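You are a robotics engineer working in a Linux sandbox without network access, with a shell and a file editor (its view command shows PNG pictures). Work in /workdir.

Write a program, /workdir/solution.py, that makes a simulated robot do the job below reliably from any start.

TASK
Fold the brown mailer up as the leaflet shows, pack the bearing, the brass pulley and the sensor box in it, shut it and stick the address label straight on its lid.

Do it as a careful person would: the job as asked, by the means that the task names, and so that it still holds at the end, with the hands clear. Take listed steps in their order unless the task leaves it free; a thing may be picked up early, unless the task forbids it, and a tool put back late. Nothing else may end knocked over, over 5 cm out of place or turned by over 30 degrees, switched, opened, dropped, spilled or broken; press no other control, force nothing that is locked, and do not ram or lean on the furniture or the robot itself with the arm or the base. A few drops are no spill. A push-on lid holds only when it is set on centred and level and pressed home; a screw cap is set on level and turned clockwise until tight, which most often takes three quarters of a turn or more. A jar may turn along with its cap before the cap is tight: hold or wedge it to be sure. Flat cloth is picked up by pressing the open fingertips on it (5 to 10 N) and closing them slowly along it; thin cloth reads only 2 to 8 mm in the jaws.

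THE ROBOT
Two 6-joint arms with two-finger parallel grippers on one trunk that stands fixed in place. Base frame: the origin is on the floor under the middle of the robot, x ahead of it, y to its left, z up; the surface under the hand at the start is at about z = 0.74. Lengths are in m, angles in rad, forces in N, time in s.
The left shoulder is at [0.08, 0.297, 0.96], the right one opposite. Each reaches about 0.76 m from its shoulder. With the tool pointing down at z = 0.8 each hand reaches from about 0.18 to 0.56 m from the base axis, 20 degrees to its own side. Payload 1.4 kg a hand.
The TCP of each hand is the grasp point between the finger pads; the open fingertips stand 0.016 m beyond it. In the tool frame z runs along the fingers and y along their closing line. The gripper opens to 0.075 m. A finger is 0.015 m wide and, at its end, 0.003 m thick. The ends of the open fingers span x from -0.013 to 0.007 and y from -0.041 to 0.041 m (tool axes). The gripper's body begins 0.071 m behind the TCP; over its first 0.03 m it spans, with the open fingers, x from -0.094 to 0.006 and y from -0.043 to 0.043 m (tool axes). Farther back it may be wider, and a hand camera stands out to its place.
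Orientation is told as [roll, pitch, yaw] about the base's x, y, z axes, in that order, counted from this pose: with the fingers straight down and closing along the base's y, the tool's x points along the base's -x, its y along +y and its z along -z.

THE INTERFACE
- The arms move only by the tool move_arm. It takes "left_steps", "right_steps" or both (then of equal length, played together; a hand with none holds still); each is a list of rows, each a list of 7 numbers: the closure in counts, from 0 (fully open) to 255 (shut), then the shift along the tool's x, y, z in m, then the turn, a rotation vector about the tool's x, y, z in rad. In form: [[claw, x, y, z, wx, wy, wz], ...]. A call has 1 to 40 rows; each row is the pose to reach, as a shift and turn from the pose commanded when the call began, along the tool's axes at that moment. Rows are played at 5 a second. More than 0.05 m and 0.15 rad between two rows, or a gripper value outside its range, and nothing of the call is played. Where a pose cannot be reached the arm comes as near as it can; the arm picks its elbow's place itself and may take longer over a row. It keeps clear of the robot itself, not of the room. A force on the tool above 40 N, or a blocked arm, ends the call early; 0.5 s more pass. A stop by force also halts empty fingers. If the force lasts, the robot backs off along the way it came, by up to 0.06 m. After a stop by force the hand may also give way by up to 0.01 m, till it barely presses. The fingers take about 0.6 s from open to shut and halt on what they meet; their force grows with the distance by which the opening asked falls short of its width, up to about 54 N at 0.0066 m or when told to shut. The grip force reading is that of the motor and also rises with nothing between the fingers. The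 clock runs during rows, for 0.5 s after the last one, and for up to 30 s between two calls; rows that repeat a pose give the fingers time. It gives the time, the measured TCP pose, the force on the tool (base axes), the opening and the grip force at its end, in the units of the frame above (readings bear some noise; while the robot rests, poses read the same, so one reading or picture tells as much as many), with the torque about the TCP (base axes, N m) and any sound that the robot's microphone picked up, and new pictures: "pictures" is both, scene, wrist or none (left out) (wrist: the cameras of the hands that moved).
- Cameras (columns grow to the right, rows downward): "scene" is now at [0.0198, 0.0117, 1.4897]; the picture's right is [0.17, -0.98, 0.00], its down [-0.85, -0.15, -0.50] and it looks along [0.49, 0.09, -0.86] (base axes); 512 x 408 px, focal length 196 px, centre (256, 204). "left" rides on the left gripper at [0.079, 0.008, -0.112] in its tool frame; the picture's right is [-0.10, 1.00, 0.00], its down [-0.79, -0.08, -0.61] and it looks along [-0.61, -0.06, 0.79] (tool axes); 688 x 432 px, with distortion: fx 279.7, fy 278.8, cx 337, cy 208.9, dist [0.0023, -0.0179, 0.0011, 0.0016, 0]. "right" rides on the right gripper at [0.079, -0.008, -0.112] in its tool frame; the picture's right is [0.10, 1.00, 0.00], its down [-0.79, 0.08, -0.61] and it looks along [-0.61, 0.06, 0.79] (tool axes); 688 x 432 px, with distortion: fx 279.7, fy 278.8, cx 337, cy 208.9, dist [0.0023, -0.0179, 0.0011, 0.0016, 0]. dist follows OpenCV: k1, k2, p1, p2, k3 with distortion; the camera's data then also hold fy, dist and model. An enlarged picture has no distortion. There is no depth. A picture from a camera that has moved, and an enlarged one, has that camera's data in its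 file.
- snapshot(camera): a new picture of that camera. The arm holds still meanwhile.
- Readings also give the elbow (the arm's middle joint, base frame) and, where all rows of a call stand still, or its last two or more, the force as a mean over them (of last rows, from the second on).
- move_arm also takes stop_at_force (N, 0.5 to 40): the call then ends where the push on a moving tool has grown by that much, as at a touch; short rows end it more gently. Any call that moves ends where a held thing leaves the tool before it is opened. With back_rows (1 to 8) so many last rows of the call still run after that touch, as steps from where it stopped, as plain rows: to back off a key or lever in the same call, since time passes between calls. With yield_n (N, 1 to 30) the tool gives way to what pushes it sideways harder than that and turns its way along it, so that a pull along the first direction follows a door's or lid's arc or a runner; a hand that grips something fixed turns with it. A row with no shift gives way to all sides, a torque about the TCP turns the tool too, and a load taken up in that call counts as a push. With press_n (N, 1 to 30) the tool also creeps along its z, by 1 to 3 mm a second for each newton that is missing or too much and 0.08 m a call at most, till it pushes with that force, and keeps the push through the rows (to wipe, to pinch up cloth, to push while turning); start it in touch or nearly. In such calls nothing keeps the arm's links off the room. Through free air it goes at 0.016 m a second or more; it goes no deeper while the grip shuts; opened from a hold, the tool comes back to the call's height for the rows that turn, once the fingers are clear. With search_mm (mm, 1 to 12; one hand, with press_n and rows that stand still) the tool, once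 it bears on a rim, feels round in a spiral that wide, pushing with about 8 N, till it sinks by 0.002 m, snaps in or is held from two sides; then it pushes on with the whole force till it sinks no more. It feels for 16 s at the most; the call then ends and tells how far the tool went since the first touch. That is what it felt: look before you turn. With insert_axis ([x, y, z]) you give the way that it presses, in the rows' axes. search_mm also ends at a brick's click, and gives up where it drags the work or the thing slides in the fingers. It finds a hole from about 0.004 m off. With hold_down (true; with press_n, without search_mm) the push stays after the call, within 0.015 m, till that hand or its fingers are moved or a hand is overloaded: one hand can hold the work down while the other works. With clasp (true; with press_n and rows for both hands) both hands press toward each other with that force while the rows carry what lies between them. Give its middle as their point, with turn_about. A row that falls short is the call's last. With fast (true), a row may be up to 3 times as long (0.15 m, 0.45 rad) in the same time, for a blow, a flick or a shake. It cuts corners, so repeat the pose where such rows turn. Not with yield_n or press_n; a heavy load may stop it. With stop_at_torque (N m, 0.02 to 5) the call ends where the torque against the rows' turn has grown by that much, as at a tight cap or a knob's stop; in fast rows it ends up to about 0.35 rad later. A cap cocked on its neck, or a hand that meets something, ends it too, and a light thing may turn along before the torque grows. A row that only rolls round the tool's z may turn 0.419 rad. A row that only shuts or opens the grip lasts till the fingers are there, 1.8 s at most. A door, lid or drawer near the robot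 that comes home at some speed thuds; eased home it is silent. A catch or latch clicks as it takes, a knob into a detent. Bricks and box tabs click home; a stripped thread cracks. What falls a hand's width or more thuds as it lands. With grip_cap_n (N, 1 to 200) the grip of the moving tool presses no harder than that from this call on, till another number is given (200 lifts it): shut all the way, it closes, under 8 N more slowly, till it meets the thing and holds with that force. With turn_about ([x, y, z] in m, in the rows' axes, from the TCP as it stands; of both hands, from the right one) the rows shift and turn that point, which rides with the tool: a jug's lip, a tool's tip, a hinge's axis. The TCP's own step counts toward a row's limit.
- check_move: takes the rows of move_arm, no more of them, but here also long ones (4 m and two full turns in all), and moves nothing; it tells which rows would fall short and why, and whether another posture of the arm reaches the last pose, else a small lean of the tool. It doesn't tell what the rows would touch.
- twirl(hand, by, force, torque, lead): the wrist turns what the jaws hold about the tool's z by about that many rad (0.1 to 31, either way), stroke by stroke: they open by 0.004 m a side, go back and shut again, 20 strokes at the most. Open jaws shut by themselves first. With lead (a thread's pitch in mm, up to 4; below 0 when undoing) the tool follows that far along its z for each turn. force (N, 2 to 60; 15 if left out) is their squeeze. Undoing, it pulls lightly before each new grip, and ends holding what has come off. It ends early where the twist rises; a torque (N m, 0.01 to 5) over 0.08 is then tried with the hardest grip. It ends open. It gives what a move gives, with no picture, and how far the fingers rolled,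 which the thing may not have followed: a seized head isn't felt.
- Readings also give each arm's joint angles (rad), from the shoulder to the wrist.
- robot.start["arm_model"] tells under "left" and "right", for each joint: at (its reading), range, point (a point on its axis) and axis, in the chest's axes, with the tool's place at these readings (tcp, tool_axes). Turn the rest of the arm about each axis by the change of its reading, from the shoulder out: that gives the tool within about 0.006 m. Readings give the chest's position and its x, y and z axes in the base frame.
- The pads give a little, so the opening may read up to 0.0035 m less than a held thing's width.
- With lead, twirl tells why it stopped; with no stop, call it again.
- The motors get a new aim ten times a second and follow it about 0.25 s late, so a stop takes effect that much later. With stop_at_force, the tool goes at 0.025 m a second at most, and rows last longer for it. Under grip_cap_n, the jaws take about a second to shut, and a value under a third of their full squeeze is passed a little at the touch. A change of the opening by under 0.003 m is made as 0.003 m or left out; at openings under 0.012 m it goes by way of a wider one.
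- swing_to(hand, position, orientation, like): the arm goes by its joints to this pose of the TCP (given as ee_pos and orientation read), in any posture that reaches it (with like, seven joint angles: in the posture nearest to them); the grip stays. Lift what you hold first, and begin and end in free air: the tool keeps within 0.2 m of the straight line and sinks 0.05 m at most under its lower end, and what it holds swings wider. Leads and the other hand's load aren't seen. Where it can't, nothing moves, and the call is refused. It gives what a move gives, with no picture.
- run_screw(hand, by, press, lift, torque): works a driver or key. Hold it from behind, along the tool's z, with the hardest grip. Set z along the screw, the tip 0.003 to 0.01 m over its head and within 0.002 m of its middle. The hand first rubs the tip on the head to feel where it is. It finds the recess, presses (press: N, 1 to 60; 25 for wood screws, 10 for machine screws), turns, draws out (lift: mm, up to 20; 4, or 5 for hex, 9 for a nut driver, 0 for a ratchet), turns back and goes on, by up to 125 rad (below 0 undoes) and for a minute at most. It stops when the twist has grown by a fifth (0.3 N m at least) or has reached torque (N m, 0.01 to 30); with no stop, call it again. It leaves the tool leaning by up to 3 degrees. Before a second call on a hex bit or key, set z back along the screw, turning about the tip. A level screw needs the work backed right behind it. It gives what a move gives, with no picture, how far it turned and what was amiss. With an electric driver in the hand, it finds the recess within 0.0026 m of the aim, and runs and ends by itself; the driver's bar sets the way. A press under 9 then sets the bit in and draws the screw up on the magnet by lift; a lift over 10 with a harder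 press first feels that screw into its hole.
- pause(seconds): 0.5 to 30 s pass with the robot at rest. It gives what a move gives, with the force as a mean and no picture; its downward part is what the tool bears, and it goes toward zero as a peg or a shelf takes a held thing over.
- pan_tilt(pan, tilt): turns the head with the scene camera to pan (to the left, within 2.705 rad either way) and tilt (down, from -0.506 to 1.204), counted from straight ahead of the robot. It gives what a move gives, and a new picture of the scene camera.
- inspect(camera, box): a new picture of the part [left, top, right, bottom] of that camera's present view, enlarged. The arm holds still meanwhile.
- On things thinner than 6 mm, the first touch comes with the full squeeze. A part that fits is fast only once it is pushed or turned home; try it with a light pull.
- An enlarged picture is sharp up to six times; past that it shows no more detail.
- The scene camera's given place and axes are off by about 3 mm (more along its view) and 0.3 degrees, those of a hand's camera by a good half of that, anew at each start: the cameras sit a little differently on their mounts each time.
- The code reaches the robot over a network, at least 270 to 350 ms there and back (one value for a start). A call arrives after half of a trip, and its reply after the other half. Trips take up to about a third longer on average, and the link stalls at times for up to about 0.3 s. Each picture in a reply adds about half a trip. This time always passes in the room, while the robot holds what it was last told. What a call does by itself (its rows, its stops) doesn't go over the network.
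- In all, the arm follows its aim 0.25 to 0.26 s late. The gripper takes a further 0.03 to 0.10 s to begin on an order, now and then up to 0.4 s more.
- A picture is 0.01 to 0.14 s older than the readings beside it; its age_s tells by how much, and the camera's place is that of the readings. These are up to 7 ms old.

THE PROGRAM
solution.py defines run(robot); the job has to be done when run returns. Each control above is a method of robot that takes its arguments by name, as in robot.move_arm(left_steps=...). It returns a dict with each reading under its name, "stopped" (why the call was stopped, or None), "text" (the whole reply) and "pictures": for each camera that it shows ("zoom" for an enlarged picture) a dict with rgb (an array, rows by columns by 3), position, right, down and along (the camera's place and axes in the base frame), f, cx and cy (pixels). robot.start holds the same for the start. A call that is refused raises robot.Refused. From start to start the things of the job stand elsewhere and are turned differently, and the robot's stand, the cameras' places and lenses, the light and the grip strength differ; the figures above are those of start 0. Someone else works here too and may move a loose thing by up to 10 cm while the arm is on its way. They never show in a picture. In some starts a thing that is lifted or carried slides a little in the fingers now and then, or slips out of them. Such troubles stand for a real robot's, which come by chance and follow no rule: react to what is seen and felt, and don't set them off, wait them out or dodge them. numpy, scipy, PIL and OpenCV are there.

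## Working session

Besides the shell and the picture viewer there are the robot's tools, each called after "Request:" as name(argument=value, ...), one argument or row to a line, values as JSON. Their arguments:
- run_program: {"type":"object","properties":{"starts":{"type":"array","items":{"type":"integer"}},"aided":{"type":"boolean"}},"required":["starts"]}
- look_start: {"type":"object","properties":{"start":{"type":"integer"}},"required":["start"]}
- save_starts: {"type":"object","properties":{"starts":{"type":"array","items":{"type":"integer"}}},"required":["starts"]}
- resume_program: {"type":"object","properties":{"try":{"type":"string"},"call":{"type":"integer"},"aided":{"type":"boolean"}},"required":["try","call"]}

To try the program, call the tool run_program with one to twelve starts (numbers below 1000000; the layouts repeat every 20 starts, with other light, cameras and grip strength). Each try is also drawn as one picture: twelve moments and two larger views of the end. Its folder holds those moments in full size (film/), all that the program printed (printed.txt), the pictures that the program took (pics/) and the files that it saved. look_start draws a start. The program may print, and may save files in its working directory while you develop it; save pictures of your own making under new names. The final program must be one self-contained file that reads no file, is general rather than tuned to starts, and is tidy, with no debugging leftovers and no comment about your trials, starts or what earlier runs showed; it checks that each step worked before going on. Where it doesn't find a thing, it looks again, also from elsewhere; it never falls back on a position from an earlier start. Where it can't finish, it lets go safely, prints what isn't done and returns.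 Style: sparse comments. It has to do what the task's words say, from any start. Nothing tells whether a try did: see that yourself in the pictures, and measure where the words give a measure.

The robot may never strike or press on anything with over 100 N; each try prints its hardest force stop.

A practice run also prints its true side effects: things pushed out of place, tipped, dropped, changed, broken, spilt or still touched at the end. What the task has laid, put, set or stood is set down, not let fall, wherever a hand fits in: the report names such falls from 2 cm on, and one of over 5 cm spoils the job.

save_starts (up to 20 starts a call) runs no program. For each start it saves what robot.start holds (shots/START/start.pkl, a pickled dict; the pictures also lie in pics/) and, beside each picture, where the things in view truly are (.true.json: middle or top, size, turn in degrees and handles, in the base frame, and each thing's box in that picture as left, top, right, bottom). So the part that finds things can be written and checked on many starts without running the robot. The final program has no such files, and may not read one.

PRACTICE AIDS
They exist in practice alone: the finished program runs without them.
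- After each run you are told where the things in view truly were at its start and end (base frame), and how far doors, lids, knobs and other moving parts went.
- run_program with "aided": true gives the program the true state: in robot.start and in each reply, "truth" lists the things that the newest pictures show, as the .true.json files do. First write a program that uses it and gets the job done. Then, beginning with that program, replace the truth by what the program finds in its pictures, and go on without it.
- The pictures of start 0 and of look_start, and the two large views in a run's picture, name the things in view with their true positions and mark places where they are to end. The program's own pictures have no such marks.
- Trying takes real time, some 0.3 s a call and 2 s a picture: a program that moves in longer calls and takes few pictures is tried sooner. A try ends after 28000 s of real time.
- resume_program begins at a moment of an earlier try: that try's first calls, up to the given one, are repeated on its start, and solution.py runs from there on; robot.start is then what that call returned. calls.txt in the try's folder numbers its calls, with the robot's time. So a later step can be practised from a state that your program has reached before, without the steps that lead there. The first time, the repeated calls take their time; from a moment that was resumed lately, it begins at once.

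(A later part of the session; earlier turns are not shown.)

View /workdir/runs/094_start133/film.png

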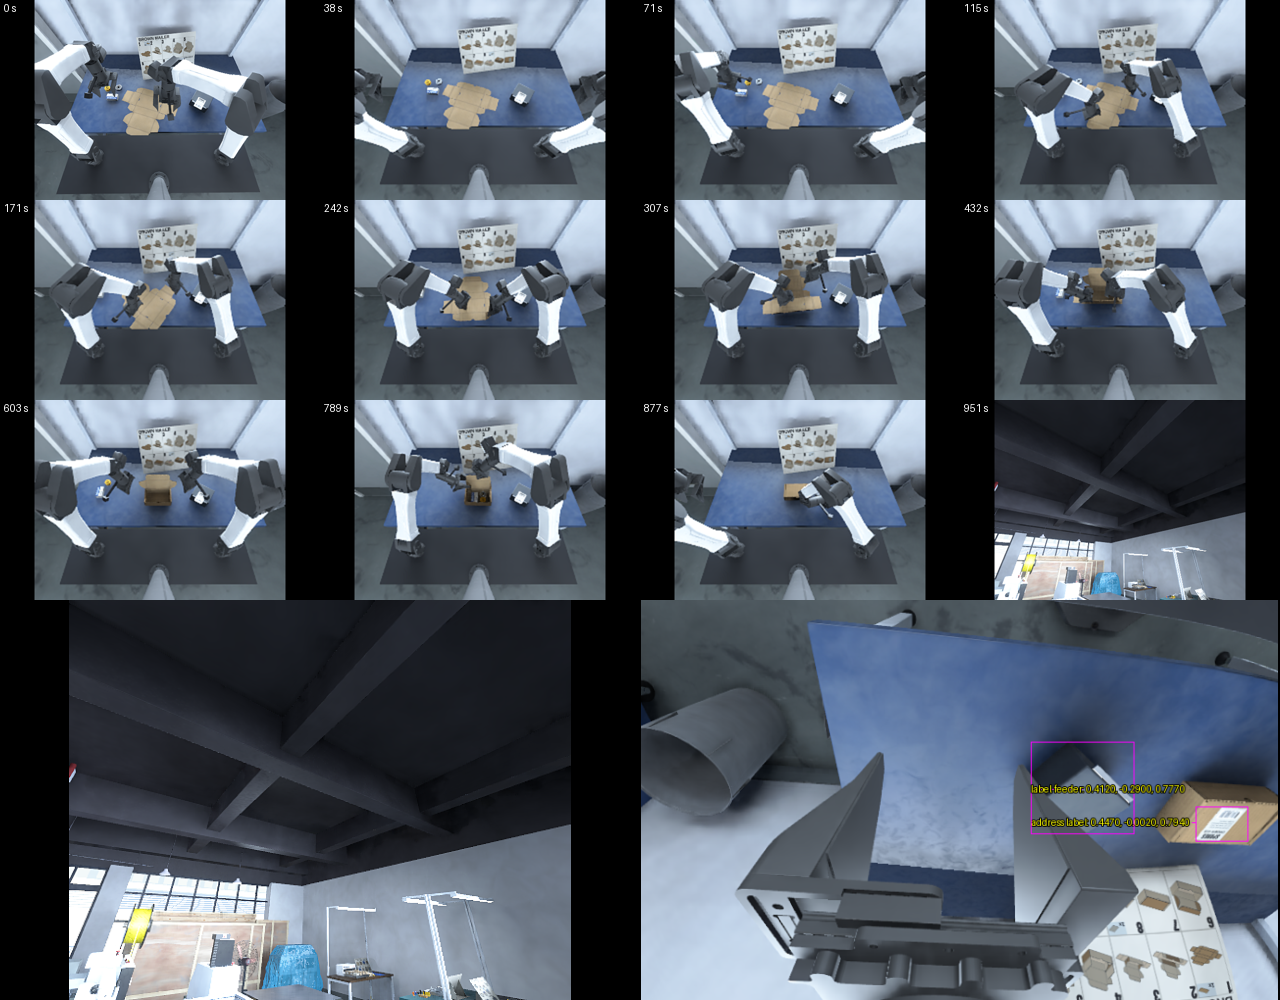

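```bash
cd /workdir; sed -n '1,3p' runs/094_start133/calls.txt | cut -c1-250; sed -n '338,345p' runs/094_start133/calls.txt | cut -c1-300; echo; ./lg 094 'top=|outer=' | cut -c1-140 | sed 's/look ([^)]*) seen//; s/| .*\(r\|l\)wt=/\1wt=/' | awk '/^##/{printf "\n%s ",$2; next}{for(i=1;i<=NF;i++) if($i~/^(top|outer)=/) printf "%s ",$i}'; echo; ./lg 094 'CLICK|side ajar|top bent' | cut -c1-100 | sed 's/^ *[0-9]* \[[0-9]*\] //; s/ g[0-9]* F.*//' | awk '/^##/{printf "\n%s ",$2; next}{printf "%s; ",$0}'
```

```text
1 4.7 s move_arm
2 6.1 s pan_tilt
3 6.7 s inspect
338 908.4 s move_arm
339 910.2 s move_arm
340 914.8 s move_arm
341 924.1 s move_arm
342 929.7 s move_arm
343 935.9 s move_arm
344 941.5 s move_arm
345 942.6 s swing_to


094_start131 top=10 top=55 outer=30 outer=88 outer=87 top=50 outer=87 outer=87 outer=87 
094_start132 top=9 top=57 outer=88 top=52 outer=88 outer=88 outer=88 
094_start133 top=4 top=53 outer=86 top=51 outer=87 outer=88 outer=88 
094_start135 top=-6 top=52 outer=87 top=49 outer=87 outer=87 outer=88 
094_start137 top=52 outer=87 top=52 outer=87 outer=87 outer=87 
094_start138 top=16 top=56 outer=42 outer=88 top=53 outer=87 outer=88 outer=89 
094_start139 
094_start140 top=63 outer=87 top=52 outer=87 outer=88 outer=88 
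094_start141 top=-7 top=56 outer=88 top=55 outer=87 outer=88 outer=87 
094_start143 top=10 top=26 top=30 outer=50 outer=50 outer=51 outer=51 
094_start144 top=7 top=30 top=58 outer=84 top=53 outer=87 outer=88 outer=88 
094_start146 top=51 outer=87 top=50 outer=87 outer=88 outer=87 

094_start131 top bent: r(74 -30 40) e(-1 -3 -4); top bent: r(85 -23 42) e(11 4 -2); side ajar: r(81 -29 72) e(-11 -5 0); side ajar: r(78 -29 76) e(-15 -5 4); top bent: l(76 -25 46) e(2 2 2); side ajar: l(82 -24 77) e(-11 0 6); stroke 11: l(75 -20 35) e(-6 1 -6); 
094_start132 top bent: r(75 -29 39) e(0 -1 -4); top bent: r(82 -23 40) e(7 4 -3); side ajar: r(82 -27 71) e(-10 -3 0); stroke 5: r(79 -30 31) e(-1 -9 -9); top bent: l(79 -27 42) e(5 0 -1); side ajar: l(84 -24 75) e(-9 1 4); stroke 5: l(76 -26 32) e(-4 -5 -9); 
094_start133 top bent: r(76 -29 38) e(1 -1 -5); top bent: r(83 -27 41) e(8 1 -2); side ajar: r(76 -21 83) e(-17 3 12); stroke 5: r(77 -28 34) e(-3 -7 -7); top bent: l(78 -26 44) e(3 1 2); side ajar: l(85 -24 75) e(-7 0 4); stroke 5: l(76 -34 31) e(-5 -13 -9); 
094_start135 top bent: r(76 -31 40) e(2 -4 -3); top bent: r(81 -29 40) e(7 -2 -3); side ajar: r(82 -25 79) e(-10 -1 8); stroke 9: r(88 -29 16) e(-4 -9 -6); top bent: l(79 -27 45) e(4 0 2); side ajar: l(82 -24 74) e(-10 0 3); stroke 1: l(82 -24 13) e(-8 -4 -9); 
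094_start137 top bent: r(81 -29 43) e(7 -2 -1); side ajar: r(83 -25 79) e(-9 -1 7); stroke 3: r(88 -31 16) e(-4 -11 -7); top bent: l(76 -26 44) e(2 1 1); side ajar: l(82 -24 76) e(-10 0 5); stroke 4: l(83 -18 18) e(-2 2 -5); 
094_start138 top bent: r(75 -28 39) e(0 -1 -4); top bent: r(85 -23 42) e(10 4 -2); side ajar: r(79 -26 76) e(-13 -2 4); side ajar: r(78 -27 79) e(-15 -3 7); stroke 17: r(82 -35 28) e(1 -14 -14); top bent: l(76 -27 47) e(2 0 1); side ajar: l(84 -24 79) e(-9 0 5); stroke 4: l(83 -20 20) e(-2 0 -4); 
094_start139 
094_start140 top bent: r(65 -28 42) e(-9 -1 -1); side ajar: r(75 -22 82) e(-18 2 11); top bent: l(78 -28 47) e(4 -1 0); side ajar: l(84 -25 79) e(-8 -1 4); stroke 5: l(78 -29 37) e(-3 -7 -8); 
094_start141 top bent: r(77 -26 40) e(3 1 -3); top bent: r(67 -23 52) e(-8 4 9); side ajar: r(84 -24 77) e(-8 0 6); stroke 1: r(89 -24 16) e(-6 -4 -6); top bent: l(75 -23 46) e(1 4 1); side ajar: l(82 -25 78) e(-11 -1 6); stroke 4: l(85 -16 22) e(0 4 -1); 
094_start143 top bent: r(72 -28 40) e(-2 -1 -3); top bent: r(100 -26 38) e(26 1 -5); top bent: r(96 -26 39) e(22 1 -5); side ajar: r(74 -29 83) e(-18 -5 12); side ajar: r(74 -26 83) e(-19 -2 11); side ajar: r(74 -26 80) e(-18 -2 9); side ajar: r(77 -24 80) e(-16 0 9); 
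094_start144 top bent: r(73 -29 45) e(-2 -2 0); top bent: r(102 -25 44) e(28 2 -1); top bent: r(83 -24 47) e(9 3 3); side ajar: r(76 -22 83) e(-17 2 11); stroke 3: r(88 -28 16) e(-4 -8 -7); top bent: l(76 -27 47) e(1 0 2); side ajar: l(85 -26 76) e(-7 -2 2); stroke 4: l(84 -21 20) e(-1 -1 -5); 
094_start146 top bent: r(78 -27 45) e(4 0 1); side ajar: r(81 -19 79) e(-11 5 8); stroke 5: r(78 -31 32) e(-3 -10 -9); top bent: l(78 -27 47) e(3 0 2); side ajar: l(80 -25 77) e(-12 -1 4); stroke 5: l(77 -30 33) e(-3 -9 -10); 
```

```bash
cd /workdir; ./lg 094_start131 | cut -c1-190 | sed -n '/== sensor/,$p'; ./lg 094 '== (front|back|take|ears1|side1|side2|set|sensor|wings|flap|shut|label|clear|blank)' | awk '/^##/{printf "\n%s ",$2; p=0; next}{printf "%s%d ",$2,$6-p; p=$6}'
```

```text
== sensor: call 308 sim 806 real 2202
310 [818] lid held: l(59 56 103) e(3 3 -6) g2 F(-1 -3 7)
311 [823] wing over: r(52 48 109) e(0 -5 -1) g54 F(2 -4 0) l(58 54 103) e(2 1 -6) g2 F(0 -1 5)
313 [828] wing free: r(165 -20 113) e(0 0 1) g0 F(0 1 1) l(58 55 103) e(2 2 -6) g2 F(0 -2 6)
314 look (401 6 -91) seen 0.85 err(-2 1 0.7) right wing=82 | bw=90 lbe=89 liw=84 low=90 lwt=95 rlw=85 rwt=89
315 [836] flap pinched: l(59 52 103) e(2 2 -6) g2 F(0 0 5) r(-8 50 168) e(2 0 2) g2 F(0 2 12)
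317 [841] wing over: l(51 53 110) e(-1 0 1) g54 F(1 -1 0) r(-8 49 168) e(2 -2 2) g2 F(-1 0 9)
318 [843] wing squeezed: l(51 49 105) e(-1 -3 -4) g6 F(-1 0 7) r(-8 50 168) e(2 -1 2) g2 F(1 1 10)
== wings: call 319 sim 845 real 2313
323 [851] flap 22 r 36 give 2 force 7.0: r(-11 63 188) e(-1 -1 -2) g54 F(-1 6 4) l(52 50 106) e(0 -2 -4) g6 F(-1 -8 6)
324 [853] flap 37 r 35 give 3 force 7.0: r(-10 55 183) e(0 -2 -3) g54 F(-1 6 5) l(52 49 106) e(0 -2 -4) g6 F(0 -7 6)
325 [854] flap 59 r 35 give 3 force 6.7: r(-8 46 173) e(2 -4 -6) g54 F(-1 5 3) l(52 49 106) e(0 -3 -3) g6 F(1 0 5)
326 [856] flap 74 r 32 give 4 force 5.4: r(-9 44 164) e(1 2 -3) g55 F(-3 6 5) l(51 49 105) e(-1 -3 -4) g6 F(-1 -1 7)
327 [857] flap 85 r 29 give 5 force 5.0: r(-8 45 158) e(2 4 1) g55 F(0 2 5) l(51 48 105) e(-1 -3 -4) g6 F(1 0 6)
328 [859] flap 95 r 27 give 5 force 5.2: r(-7 46 153) e(3 6 3) g55 F(-1 1 5) l(51 48 105) e(-1 -4 -4) g6 F(0 0 6)
329 [860] flap 104 r 27 give 5 force 5.4: r(-7 48 148) e(3 7 4) g55 F(1 1 5) l(51 48 105) e(-1 -4 -4) g6 F(-1 -1 7)
!! stopped in row 6 (right hand): the held thing left the tool; the commanded pose is now the 5 of 7 []
331 [864] flap held: r(-7 37 137) e(3 0 1) g25 F(2 -2 0) l(51 48 105) e(-1 -4 -4) g6 F(0 1 8)
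== flap: call 331 sim 864 real 2372
332 [870] flap squeezed: r(-7 37 137) e(3 0 1) g25 F(2 -1 2)
333 [874] lowered: r(-8 -24 88) e(2 -4 -7) g25 F(0 -1 4)
334 [876] entered: r(-9 -38 64) e(1 -5 -6) g26 F(-2 1 1)
335 [878] unrolled: r(-2 -58 62) e(8 -5 -8) g55 F(-1 0 4)
336 [880] home: r(-3 -62 51) e(7 -7 0) g55 F(3 -2 18)
337 [884] off: r(-8 -55 148) e(2 0 -4) g55 F(0 -1 -2)
340 look (399 7 -90) seen 0.99 err(-2 1 0.3) | lfe=89 liw=84 llw=103 low=90 lwt=95 rfe=89 riw=91 rlw=89 row=90 rwt=88
341 look (399 5 -90) seen 0.81 err(-2 -1 0.5) lid=87 | lfe=89 liw=84 low=90 lwt=95 rbe=89 rfe=89 riw=91 rlw=89 row=90 rwt=88
== shut: call 341 sim 892 real 2432
343 look (445 17 -91) seen 0.96 err(-2 1 0.6) | lfe=89 liw=85 low=90 lwt=95 rbe=89 rfe=89 riw=91 rlw=89 row=90 rwt=88
346 label 0.99 (539 -417) err(2 1 0) tilt 0 
346 [908] slope 25 room 7:
350 label 0.83 (539 -417) err(2 1 1) tilt 0 
353 [921] at label: r(442 72 74) e(-1 1 0) g28 F(-1 1 0)
356 [928] label up: r(449 55 133) e(-2 1 -1) g0 F(1 1 -2)
361 [935] bare -0.15:
362 [939] label down: r(17 -24 74) e(-1 2 6) g0 F(1 1 2)
365 [951] label free: r(19 -63 72) e(1 1 -2) g12 F(2 0 0) l(-17 19 55) e(1 -3 -2) g0 F(0 1 11)
372 look (444 17 -91) seen 0.96 err(-3 1 0.2) | 
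373 stuck label 0.77 (441 -6) err(-1 1 0) tilt 3 at [23. -3.] askew -0.2
== label: call 374 sim 986 real 2646

094_start131 clear:116 blank:27 front:84 back:65 take:11 ears1:46 side1:181 side2:124 set:14 sensor:138 wings:39 flap:19 shut:28 label:94 
094_start132 clear:112 blank:87 front:84 back:66 take:10 ears1:46 side1:80 side2:107 set:14 sensor:139 wings:40 flap:30 shut:26 label:104 
094_start133 clear:101 blank:91 front:86 back:66 take:12 ears1:47 side1:80 side2:109 set:15 sensor:145 wings:41 flap:17 shut:27 label:110 
094_start135 clear:107 blank:25 front:83 back:66 take:11 ears1:45 side1:98 side2:94 set:15 sensor:138 wings:40 flap:29 shut:26 label:89 
094_start137 clear:132 blank:27 front:84 back:65 take:11 ears1:44 side1:53 side2:99 set:14 sensor:135 wings:40 flap:17 shut:27 label:103 
094_start138 clear:135 blank:53 front:84 back:65 take:11 ears1:46 side1:154 side2:100 set:15 sensor:136 wings:41 flap:19 shut:27 label:105 
094_start139 
094_start140 clear:98 blank:26 front:83 back:121 take:11 ears1:46 side1:52 side2:107 set:13 sensor:138 wings:41 flap:33 shut:45 label:106 
094_start141 clear:120 blank:28 front:85 back:67 take:11 ears1:46 side1:63 side2:102 set:14 sensor:140 wings:41 flap:21 shut:27 label:108 
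094_start143 clear:83 blank:27 front:84 back:67 take:11 ears1:44 
094_start144 clear:133 blank:28 front:82 back:66 take:11 ears1:47 side1:116 side2:101 set:14 sensor:141 wings:41 flap:17 shut:27 label:90 
094_start146 clear:142 blank:90 front:84 back:67 take:12 ears1:48 side1:62 side2:109 set:16 sensor:134 wings:40 flap:19 shut:26 label:103 
```

```bash
cd /workdir; ./lg 093 'top=' | cut -c1-140 | awk '/^##/{printf "\n%s ",$2; next}{for(i=1;i<=NF;i++) if($i~/^(top|outer)=/) printf "%s ",$i}'; echo; for d in runs/094_start1*; do echo "# $d"; sed -n '/== ears1/,/side ajar/p' $d/log.txt | grep -v "side ajar\|== ears" | sed 's/ l(.*//; s/^ *[0-9]* //; s/look ([^)]*) seen [0-9.]*//; s/| .*rfe=[0-9]*/|/' | cut -c1-100 | head -7; done
```

```text
093_start104 top=2 top=55 top=54 
093_start107 top=57 top=54 
093_start108 top=55 top=53 
093_start110 top=55 top=53 
093_start114 top=55 top=53 
093_start116 top=4 top=55 top=57 
093_start121 top=-6 top=-6 top=54 top=54 
093_start122 top=57 top=56 
093_start123 top=8 top=58 top=55 
093_start125 top=62 top=56 
093_start126 top=57 top=52 
093_start129 
# runs/094_start131
[357] edge: r(163 -26 10) e(-3 1 -3) g71 F(5 0 0)
[360] top bent: r(74 -30 40) e(-1 -3 -4) g70 F(0 -1 1)
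 err(-3 1 0.0) right top=10 | rwt=17
[373] edge: r(156 -26 14) e(-9 1 0) g71 F(5 0 0)
[376] top bent: r(85 -23 42) e(11 4 -2) g71 F(3 0 1)
 err(-2 1 0.2) right top=55 | rwt=56
# runs/094_start132
[413] edge: r(161 -28 10) e(-5 -1 -3) g71 F(4 0 -2)
[417] top bent: r(75 -29 39) e(0 -1 -4) g70 F(1 0 1)
 err(4 1 -0.1) right top=9 | rlw=2.9 rwt=15
[430] edge: r(156 -27 12) e(-10 0 -1) g71 F(3 0 -3)
[434] top bent: r(82 -23 40) e(7 4 -3) g70 F(2 1 1)
 err(5 1 0.1) right top=57 | riw=3.7 rlw=2.9 rwt=58
# runs/094_start133
[411] edge: r(160 -29 10) e(-5 -2 -3) g70 F(4 1 0)
[415] top bent: r(76 -29 38) e(1 -1 -5) g70 F(1 0 1)
 err(2 5 -0.2) right top=4 | rlw=3.1 rwt=9
[428] edge: r(157 -28 12) e(-8 -1 -1) g70 F(4 2 0)
[432] top bent: r(83 -27 41) e(8 1 -2) g70 F(2 0 2)
 err(3 5 -0.2) right top=53 | riw=3.5 rlw=3.1 rwt=58
# runs/094_start135
[346] edge: r(161 -30 10) e(-4 -3 -3) g70 F(5 0 -2)
[349] top bent: r(76 -31 40) e(2 -4 -3) g70 F(2 -1 1)
 err(2 0 0.1) right top=-6 | rlw=2.2
[362] edge: r(161 -31 10) e(-5 -4 -3) g71 F(6 0 -3)
[366] top bent: r(81 -29 40) e(7 -2 -3) g70 F(3 -1 2)
 err(3 0 -0.3) right top=52 | riw=2.0 rlw=2.2 rwt=60
# runs/094_start137
[371] edge: r(161 -30 11) e(-4 -3 -3) g71 F(4 3 -2)
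[375] top bent: r(81 -29 43) e(7 -2 -1) g70 F(1 0 1)
 err(-8 -1 0.1) right top=52 | riw=2.3 rlw=-3.7 rwt=60
# runs/094_start138
[402] edge: r(163 -26 10) e(-3 1 -3) g70 F(5 0 -1)
[406] top bent: r(75 -28 39) e(0 -1 -4) g70 F(2 -2 1)
 err(9 6 -0.1) right top=16 | rwt=22
[419] edge: r(147 -22 19) e(-19 6 5) g70 F(1 3 0)
[423] top bent: r(85 -23 42) e(10 4 -2) g70 F(2 0 1)
 err(9 5 0.2) right top=56 | riw=2.8 rwt=56
# runs/094_start139
# runs/094_start140
[393] edge: r(161 -28 9) e(-4 -1 -3) g70 F(6 0 -3)
[397] top bent: r(65 -28 42) e(-9 -1 -1) g70 F(0 0 2)
 err(5 -2 -0.0) right top=63 | riw=4.9 rlw=-4.1 rwt=67
# runs/094_start141
[365] edge: r(161 -24 13) e(-5 3 0) g71 F(4 0 -1)
[369] top bent: r(77 -26 40) e(3 1 -3) g70 F(-1 0 0)
 err(-1 -2 0.3) right top=-7 |
[382] edge: r(160 -25 11) e(-5 2 -1) g71 F(4 0 -2)
[386] top bent: r(67 -23 52) e(-8 4 9) g70 F(0 0 3)
 err(0 -2 -0.0) right top=56 | riw=2.3 rwt=63
# runs/094_start143
[324] edge: r(162 -26 9) e(-3 2 -4) g70 F(5 -1 -1)
[328] top bent: r(72 -28 40) e(-2 -1 -3) g70 F(3 -2 0)
 err(5 1 -0.2) right top=10 | rwt=16
[340] edge: r(141 -21 19) e(-24 6 7) g70 F(1 1 2)
[348] edge: r(140 -21 18) e(-26 7 5) g70 F(2 0 -2)
[355] edge: r(133 -17 22) e(-33 10 9) g70 F(2 -1 0)
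[362] edge: r(134 -18 22) e(-32 9 9) g70 F(0 0 2)
# runs/094_start144
[375] edge: r(161 -29 12) e(-4 -2 -2) g70 F(4 1 -1)
[379] top bent: r(73 -29 45) e(-2 -2 0) g70 F(2 0 0)
 err(4 3 -0.1) right top=7 |
[391] edge: r(155 -28 20) e(-11 -1 5) g71 F(3 2 -2)
[395] top bent: r(102 -25 44) e(28 2 -1) g71 F(5 0 2)
 err(5 3 0.3) right top=30 | bw=79 fw=88 lbe=-12 rwt=28
[408] edge: r(137 -26 22) e(-28 1 8) g69 F(1 1 -2)
# runs/094_start146
[452] edge: r(160 -31 13) e(-6 -3 0) g71 F(4 3 -1)
[455] top bent: r(78 -27 45) e(4 0 1) g70 F(3 -1 2)
 err(-4 -7 -0.1) right top=51 | rwt=60
```

```bash
cd /workdir; for d in runs/093_start1*; do echo "# $d"; sed -n '/== ears1/,/side ajar/p' $d/log.txt | grep -v "side ajar\|== ears" | sed 's/ l(.*//; s/^ *[0-9]* //; s/look ([^)]*) seen [0-9.]*//; s/| .*rfe=[0-9]*/|/' | cut -c1-100 | head -3; done;  echo LEFT; for d in runs/094_start1*; do sed -n '/== ears2/,/side ajar/p' $d/log.txt | grep -v "side ajar\|== ears" | sed 's/ r(.*//; s/^ *[0-9]* //; s/look ([^)]*) seen [0-9.]*//; s/| .*//' | cut -c1-100 | head -3 | tr '\n' ' '; echo; done
```

```text
# runs/093_start104
[556] edge: r(160 -29 12) e(-5 -1 -2) g71 F(5 0 -1)
[560] top bent: r(73 -29 42) e(-1 -1 -1) g70 F(1 -1 0) fw=87 rbe=83 rfe=89 rwt=9
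 err(1 5 0.4) right top=2 |
# runs/093_start107
[552] edge: r(161 -29 13) e(-5 -2 -1) g71 F(5 -1 0)
[556] top bent: r(75 -27 46) e(0 0 2) g70 F(1 -1 2) fw=86 rbe=82 rfe=90 riw=10 rwt=122
 err(-4 -3 -0.2) right top=57 | rwt=65
# runs/093_start108
[563] edge: r(163 -29 14) e(-3 -2 -1) g71 F(2 3 -2)
[567] top bent: r(79 -29 46) e(5 -2 0) g70 F(2 0 1) fw=88 rbe=83 rfe=89 riw=11 rlw=-2.6 rwt=119
 err(1 -1 0.0) right top=55 | riw=2.0 rlw=-2.6 rwt=62
# runs/093_start110
[551] edge: r(162 -30 11) e(-3 -2 -2) g70 F(6 0 -1)
[555] top bent: r(78 -27 45) e(4 0 2) g70 F(5 -4 1) fw=86 rbe=86 rfe=89 riw=12 rlw=3.4 rwt=119
 err(-1 4 0.0) right top=55 | riw=2.3 rlw=3.4 rwt=62
# runs/093_start114
[470] edge: r(161 -28 13) e(-4 -1 -1) g71 F(3 1 -2)
[473] top bent: r(76 -27 45) e(2 0 1) g70 F(2 -2 2) fw=83 rbe=83 rfe=89 riw=10 rlw=5 rwt=122
 err(-11 0 0.1) right top=55 | rlw=5 rwt=63
# runs/093_start116
[557] edge: r(159 -28 15) e(-7 0 1) g71 F(5 0 -1)
[560] top bent: r(72 -29 44) e(-2 -2 0) g70 F(4 -2 1) fw=86 rbe=84 rfe=90 rwt=10
 err(6 3 0.1) right top=4 | bw=80 fw=86 lbe=-10 rwt=10
# runs/093_start121
[540] edge: r(161 -28 9) e(-4 -1 -2) g70 F(4 1 -2)
[543] top bent: r(74 -30 38) e(0 -2 -4) g70 F(1 0 0) fw=86 rbe=84 rfe=90 rlw=-3.8
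 err(-4 -5 0.3) right top=-6 | rlw=-3.8
# runs/093_start122
[671] edge: r(163 -28 15) e(-3 -1 -1) g71 F(5 5 -2)
[675] top bent: r(77 -27 49) e(2 0 3) g70 F(2 -2 2) fw=87 rbe=84 rfe=89 riw=11 rwt=122
 err(-4 4 -0.3) right top=57 | riw=2.1 rwt=64
# runs/093_start123
[503] edge: r(162 -25 11) e(-4 2 -1) g70 F(5 0 -1)
[507] top bent: r(72 -29 41) e(-2 -1 -2) g70 F(1 -2 0) fw=87 rbe=86 rfe=90 rlw=-2.6 rwt=16
 err(2 3 -0.0) right top=8 | rlw=-2.6 rwt=16
# runs/093_start125
[542] edge: r(161 -30 7) e(-5 -3 -5) g71 F(6 -1 -1)
[545] top bent: r(63 -28 47) e(-11 -1 5) g70 F(1 -1 2) fw=86 rbe=84 rfe=91 riw=12 rlw=-2.1 rwt=129
 err(-2 2 0.4) right top=62 | riw=2.8 rlw=-2.1 rwt=68
# runs/093_start126
[583] edge: r(161 -25 10) e(-5 2 -4) g71 F(6 -1 0)
[586] top bent: r(80 -24 40) e(5 4 -4) g71 F(2 -1 2) fw=88 rbe=81 rfe=85 riw=12 rwt=121
 err(-1 -4 0.2) right top=57 | riw=3.6 rwt=63
# runs/093_start129
LEFT
[587] edge: l(160 -27 13) e(-6 0 0) g70 F(4 -1 -1) [590] top bent: l(76 -25 46) e(2 2 2) g70 F(2 -1 2)  err(-2 0 -0.0) left top=50  
[542] edge: l(160 -28 13) e(-5 -1 -1) g70 F(4 0 -3) [546] top bent: l(79 -27 42) e(5 0 -1) g70 F(2 -1 2)  err(4 0 -0.1) left top=52  
[542] edge: l(163 -28 11) e(-3 -1 -1) g70 F(4 0 -2) [546] top bent: l(78 -26 44) e(3 1 2) g70 F(1 0 2)  err(2 4 -0.3) left top=51  
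[492] edge: l(160 -29 12) e(-6 -2 -1) g71 F(5 -1 -2) [496] top bent: l(79 -27 45) e(4 0 2) g70 F(1 1 1)  err(2 -1 0.1) left top=49  
[473] edge: l(162 -28 12) e(-4 -1 -1) g70 F(5 -1 -2) [476] top bent: l(76 -26 44) e(2 1 1) g70 F(2 -4 1)  err(-7 -3 -0.1) left top=52  
[606] edge: l(162 -28 15) e(-4 -1 -1) g71 F(4 -1 -1) [610] top bent: l(76 -27 47) e(2 0 1) g70 F(1 0 1)  err(8 4 0.1) left top=53  

[494] edge: l(162 -29 14) e(-4 -2 -2) g71 F(4 0 -1) [498] top bent: l(78 -28 47) e(4 -1 0) g70 F(2 -1 1)  err(6 -4 -0.3) left top=52  
[478] edge: l(161 -26 12) e(-4 2 -3) g71 F(4 -1 -1) [482] top bent: l(75 -23 46) e(1 4 1) g70 F(2 -1 1)  err(-1 -3 -0.4) left top=55  

[541] edge: l(163 -28 13) e(-2 -1 -2) g70 F(5 0 -2) [544] top bent: l(76 -27 47) e(1 0 2) g70 F(0 -1 1)  err(4 1 -0.4) left top=53  
[565] edge: l(161 -28 14) e(-5 -1 -1) g70 F(5 0 -1) [569] top bent: l(78 -27 47) e(3 0 2) g70 F(2 0 2)  err(-4 -9 -0.3) left top=50  
```

```bash
cd /workdir; for s in 131 138; do sed -n '/== ears1/,/== side1/p' runs/094_start$s/log.txt | sed -n '/side ajar/,$p' | sed 's/^ *[0-9]* //; s/look ([^)]*) seen [0-9.]*//' | cut -c1-150; done; for s in 140 137 144; do sed -n '/== ears1/,/== side1/p' runs/094_start$s/log.txt | sed -n '/side ajar/,$p' | sed 's/^ *[0-9]* //; s/look ([^)]*) seen [0-9.]*//' | cut -c1-150; done
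```

```text
[388] side ajar: r(81 -29 72) e(-11 -5 0) g73 F(2 0 -3)
[392] side up: r(60 -26 64) e(-1 -2 -3) g73 F(4 -1 -2)
[397] stroke 0: r(67 -18 39) e(-18 2 17) g48 F(-1 -1 9)
!! stopped in row 7 (right hand): the held thing left the tool; the commanded pose is now the 6 of 7 []
 err(-3 1 -0.1) right outer=30 back=80 lid=-2 | fw=86 lbe=-9 rfe=89 riw=68 row=45 rwt=4.1
[416] side ajar: r(78 -29 76) e(-15 -5 4) g75 F(1 0 -1)
[421] side up: r(60 -24 66) e(0 0 -1) g75 F(5 0 1)
[427] stroke 0: r(85 -26 12) e(0 -6 -10) g9 F(-3 1 0)
[430] stroke 1: r(89 -33 9) e(-6 -13 -14) g19 F(2 -3 10)
!! stopped in row 6 (right hand): the held thing left the tool; the commanded pose is now the 5 of 8 []
[435] stroke 2: r(86 -30 9) e(1 -10 -13) g9 F(-4 1 -1)
[437] stroke 3: r(88 -34 14) e(-4 -14 -8) g11 F(6 -5 11)
[440] stroke 4: r(86 -31 9) e(1 -11 -14) g9 F(-2 2 -2)
[445] stroke 5: r(81 -29 33) e(0 -8 -9) g26 F(-3 2 -2)
[449] stroke 6: r(84 -24 18) e(-1 -4 -4) g8 F(-2 0 -1)
[452] stroke 7: r(88 -29 15) e(-7 -9 -8) g18 F(3 -2 12)
!! stopped in row 8 (right hand): the held thing left the tool; the commanded pose is now the 7 of 8 []
[456] stroke 8: r(85 -28 11) e(0 -8 -11) g9 F(-3 2 0)
[459] stroke 9: r(87 -31 18) e(-5 -11 -5) g11 F(5 -4 11)
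[461] stroke 10: r(84 -29 10) e(-1 -9 -12) g9 F(-4 3 0)
[467] stroke 11: r(80 -28 34) e(-1 -7 -8) g26 F(-4 1 -2)
[471] stroke 12: r(83 -22 19) e(-2 -2 -3) g8 F(-3 0 1)
[474] stroke 13: r(86 -28 16) e(-9 -8 -7) g17 F(2 -1 12)
!! stopped in row 7 (right hand): the held thing left the tool; the commanded pose is now the 6 of 8 []
[478] stroke 14: r(84 -28 10) e(-1 -8 -12) g9 F(-2 -1 0)
[481] stroke 15: r(85 -31 17) e(-7 -11 -6) g10 F(5 -5 10)
[483] stroke 16: r(83 -30 9) e(-2 -10 -13) g9 F(-4 0 0)
[489] stroke 17: r(79 -28 35) e(-2 -6 -6) g25 F(-1 -1 0)
[493] stroke 18: r(82 -23 20) e(-3 -3 -2) g9 F(-3 2 2)
[496] stroke 19: r(85 -28 17) e(-10 -8 -6) g17 F(1 1 12)
!! stopped in row 7 (right hand): the held thing left the tool; the commanded pose is now the 6 of 8 []
[500] stroke 20: r(83 -27 12) e(-2 -7 -10) g9 F(-2 0 0)
[503] stroke 21: r(85 -30 19) e(-7 -10 -4) g10 F(4 -3 11)
[505] stroke 22: r(82 -28 12) e(-3 -8 -11) g9 F(-3 1 0)
 err(-2 2 -0.0) right outer=88 back=82 lid=-2 | bw=82 fw=88 lbe=-9 row=90 rwt=73
[522] stroke 0: r(77 -9 56) e(-8 11 33) g0 F(2 -5 18)
 err(-2 2 -0.2) right outer=87 back=89 lid=-2 | bw=88 fw=89 lbe=-9 rfe=89 rwt=93
== side1: call 182 sim 530 real 1529
[435] side ajar: r(79 -26 76) e(-13 -2 4) g73 F(1 -3 0)
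[439] side up: r(59 -22 66) e(-1 2 -1) g73 F(5 -1 0)
[444] stroke 0: r(63 -17 41) e(-22 3 19) g48 F(0 -3 12)
!! stopped in row 7 (right hand): the held thing left the tool; the commanded pose is now the 6 of 7 []
 err(8 6 0.1) right outer=42 back=79 lid=1 | fw=89 lbe=-12 riw=69 rlw=-2.1 row=50 rwt=6
[464] side ajar: r(78 -27 79) e(-15 -3 7) g75 F(0 0 0)
[468] side up: r(59 -22 69) e(-2 2 2) g75 F(5 0 1)
[474] stroke 0: r(84 -24 14) e(-1 -4 -8) g9 F(-2 0 1)
[477] stroke 1: r(88 -28 12) e(-7 -8 -11) g19 F(0 0 12)
!! stopped in row 6 (right hand): the held thing left the tool; the commanded pose is now the 5 of 8 []
[482] stroke 2: r(85 -27 10) e(0 -7 -13) g9 F(-4 1 -2)
[484] stroke 3: r(87 -30 17) e(-5 -10 -6) g11 F(4 -3 10)
[487] stroke 4: r(85 -28 10) e(0 -8 -12) g9 F(-3 0 -2)
[492] stroke 5: r(80 -29 35) e(-1 -8 -8) g26 F(-3 1 0)
[497] stroke 6: r(84 -23 20) e(-1 -3 -3) g8 F(-3 0 1)
[499] stroke 7: r(87 -27 18) e(-8 -7 -5) g18 F(2 0 12)
!! stopped in row 7 (right hand): the held thing left the tool; the commanded pose is now the 6 of 8 []
[504] stroke 8: r(84 -26 12) e(-1 -6 -10) g9 F(-1 0 1)
[507] stroke 9: r(86 -28 20) e(-6 -8 -4) g11 F(5 -2 13)
[509] stroke 10: r(84 -27 11) e(-1 -7 -11) g9 F(-3 0 0)
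!!  13 of 23 ["rightn: row 15 (row 15: the arm would meet the robot's body; short by 0.017 m and 0.052 rad)"]
[513] stroke 11: r(83 -36 28) e(3 -15 -14) g26 F(-5 2 21)
[518] stroke 12: r(83 -28 13) e(-2 -8 -10) g8 F(-3 1 0)
[521] stroke 13: r(88 -33 11) e(-7 -13 -13) g19 F(3 -3 12)
!! stopped in row 7 (right hand): the held thing left the tool; the commanded pose is now the 6 of 8 []
[526] stroke 14: r(84 -29 11) e(-1 -9 -12) g9 F(-3 0 -2)
[528] stroke 15: r(87 -32 16) e(-5 -12 -7) g11 F(5 -3 11)
[531] stroke 16: r(84 -30 11) e(-1 -10 -12) g9 F(-3 1 -2)
!!  13 of 23 ["rightn: row 15 (row 15: the arm would meet the robot's body; short by 0.016 m and 0.052 rad)"]
[535] stroke 17: r(82 -35 28) e(1 -14 -14) g25 F(-6 2 21) CLICK
!! stopped in row 6 (right hand): the held thing left the tool; the commanded pose is now the 5 of 6 []
 err(9 6 -0.1) right outer=88 back=88 lid=0 | bw=88 fw=90 lbe=-12 rlw=-2.1 row=90 rwt=90
== side1: call 193 sim 548 real 1377
[408] side ajar: r(75 -22 82) e(-18 2 11) g73 F(1 -1 0)
[412] side up: r(59 -24 68) e(-2 0 3) g73 F(5 -1 1)
[418] stroke 0: r(78 -21 20) e(-7 -1 -1) g22 F(-2 1 1)
[422] stroke 1: r(90 -27 13) e(-5 -7 -9) g19 F(1 0 13)
!! stopped in row 6 (right hand): the held thing left the tool; the commanded pose is now the 5 of 8 []
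[426] stroke 2: r(84 -29 7) e(-1 -9 -14) g9 F(-4 2 -1)
 err(6 -2 -0.3) right outer=87 back=88 lid=-0 | bw=88 fw=88 lbe=-11 rlw=-4.1 row=90 rwt=85
== side1: call 145 sim 437 real 1068
[387] side ajar: r(83 -25 79) e(-9 -1 7) g73 F(2 0 1)
[391] side up: r(59 -25 68) e(-1 -1 1) g74 F(4 0 0)
[396] stroke 0: r(84 -20 23) e(-1 0 0) g12 F(1 0 0)
[399] stroke 1: r(89 -25 20) e(-6 -5 -4) g17 F(2 -1 13)
!! stopped in row 7 (right hand): the held thing left the tool; the commanded pose is now the 6 of 8 []
[404] stroke 2: r(85 -30 9) e(0 -10 -14) g9 F(-2 0 0)
[406] stroke 3: r(88 -31 16) e(-4 -11 -7) g12 F(5 -4 11) CLICK
 err(-7 -1 -0.1) right outer=87 back=88 lid=1 | bw=88 fw=88 lbe=-10 rlw=-3.6 row=90 rwt=83
== side1: call 148 sim 416 real 1091
[451] side ajar: r(76 -22 83) e(-17 2 11) g75 F(2 -1 0)
[455] side up: r(57 -22 72) e(-3 2 5) g75 F(6 -1 2)
[462] stroke 0: r(83 -17 23) e(-2 3 0) g9 F(4 -2 4)
[464] stroke 1: r(88 -21 21) e(-7 -1 -3) g17 F(2 1 15)
!! stopped in row 6 (right hand): the held thing left the tool; the commanded pose is now the 5 of 8 []
[469] stroke 2: r(85 -25 8) e(0 -5 -15) g9 F(-2 0 -1)
[472] stroke 3: r(88 -28 16) e(-4 -8 -7) g11 F(6 -4 10) CLICK
 err(4 2 -0.2) right outer=84 back=89 lid=-1 | bw=88 fw=89 lbe=-12 row=90 rwt=81
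== side1: call 166 sim 483 real 1190
```

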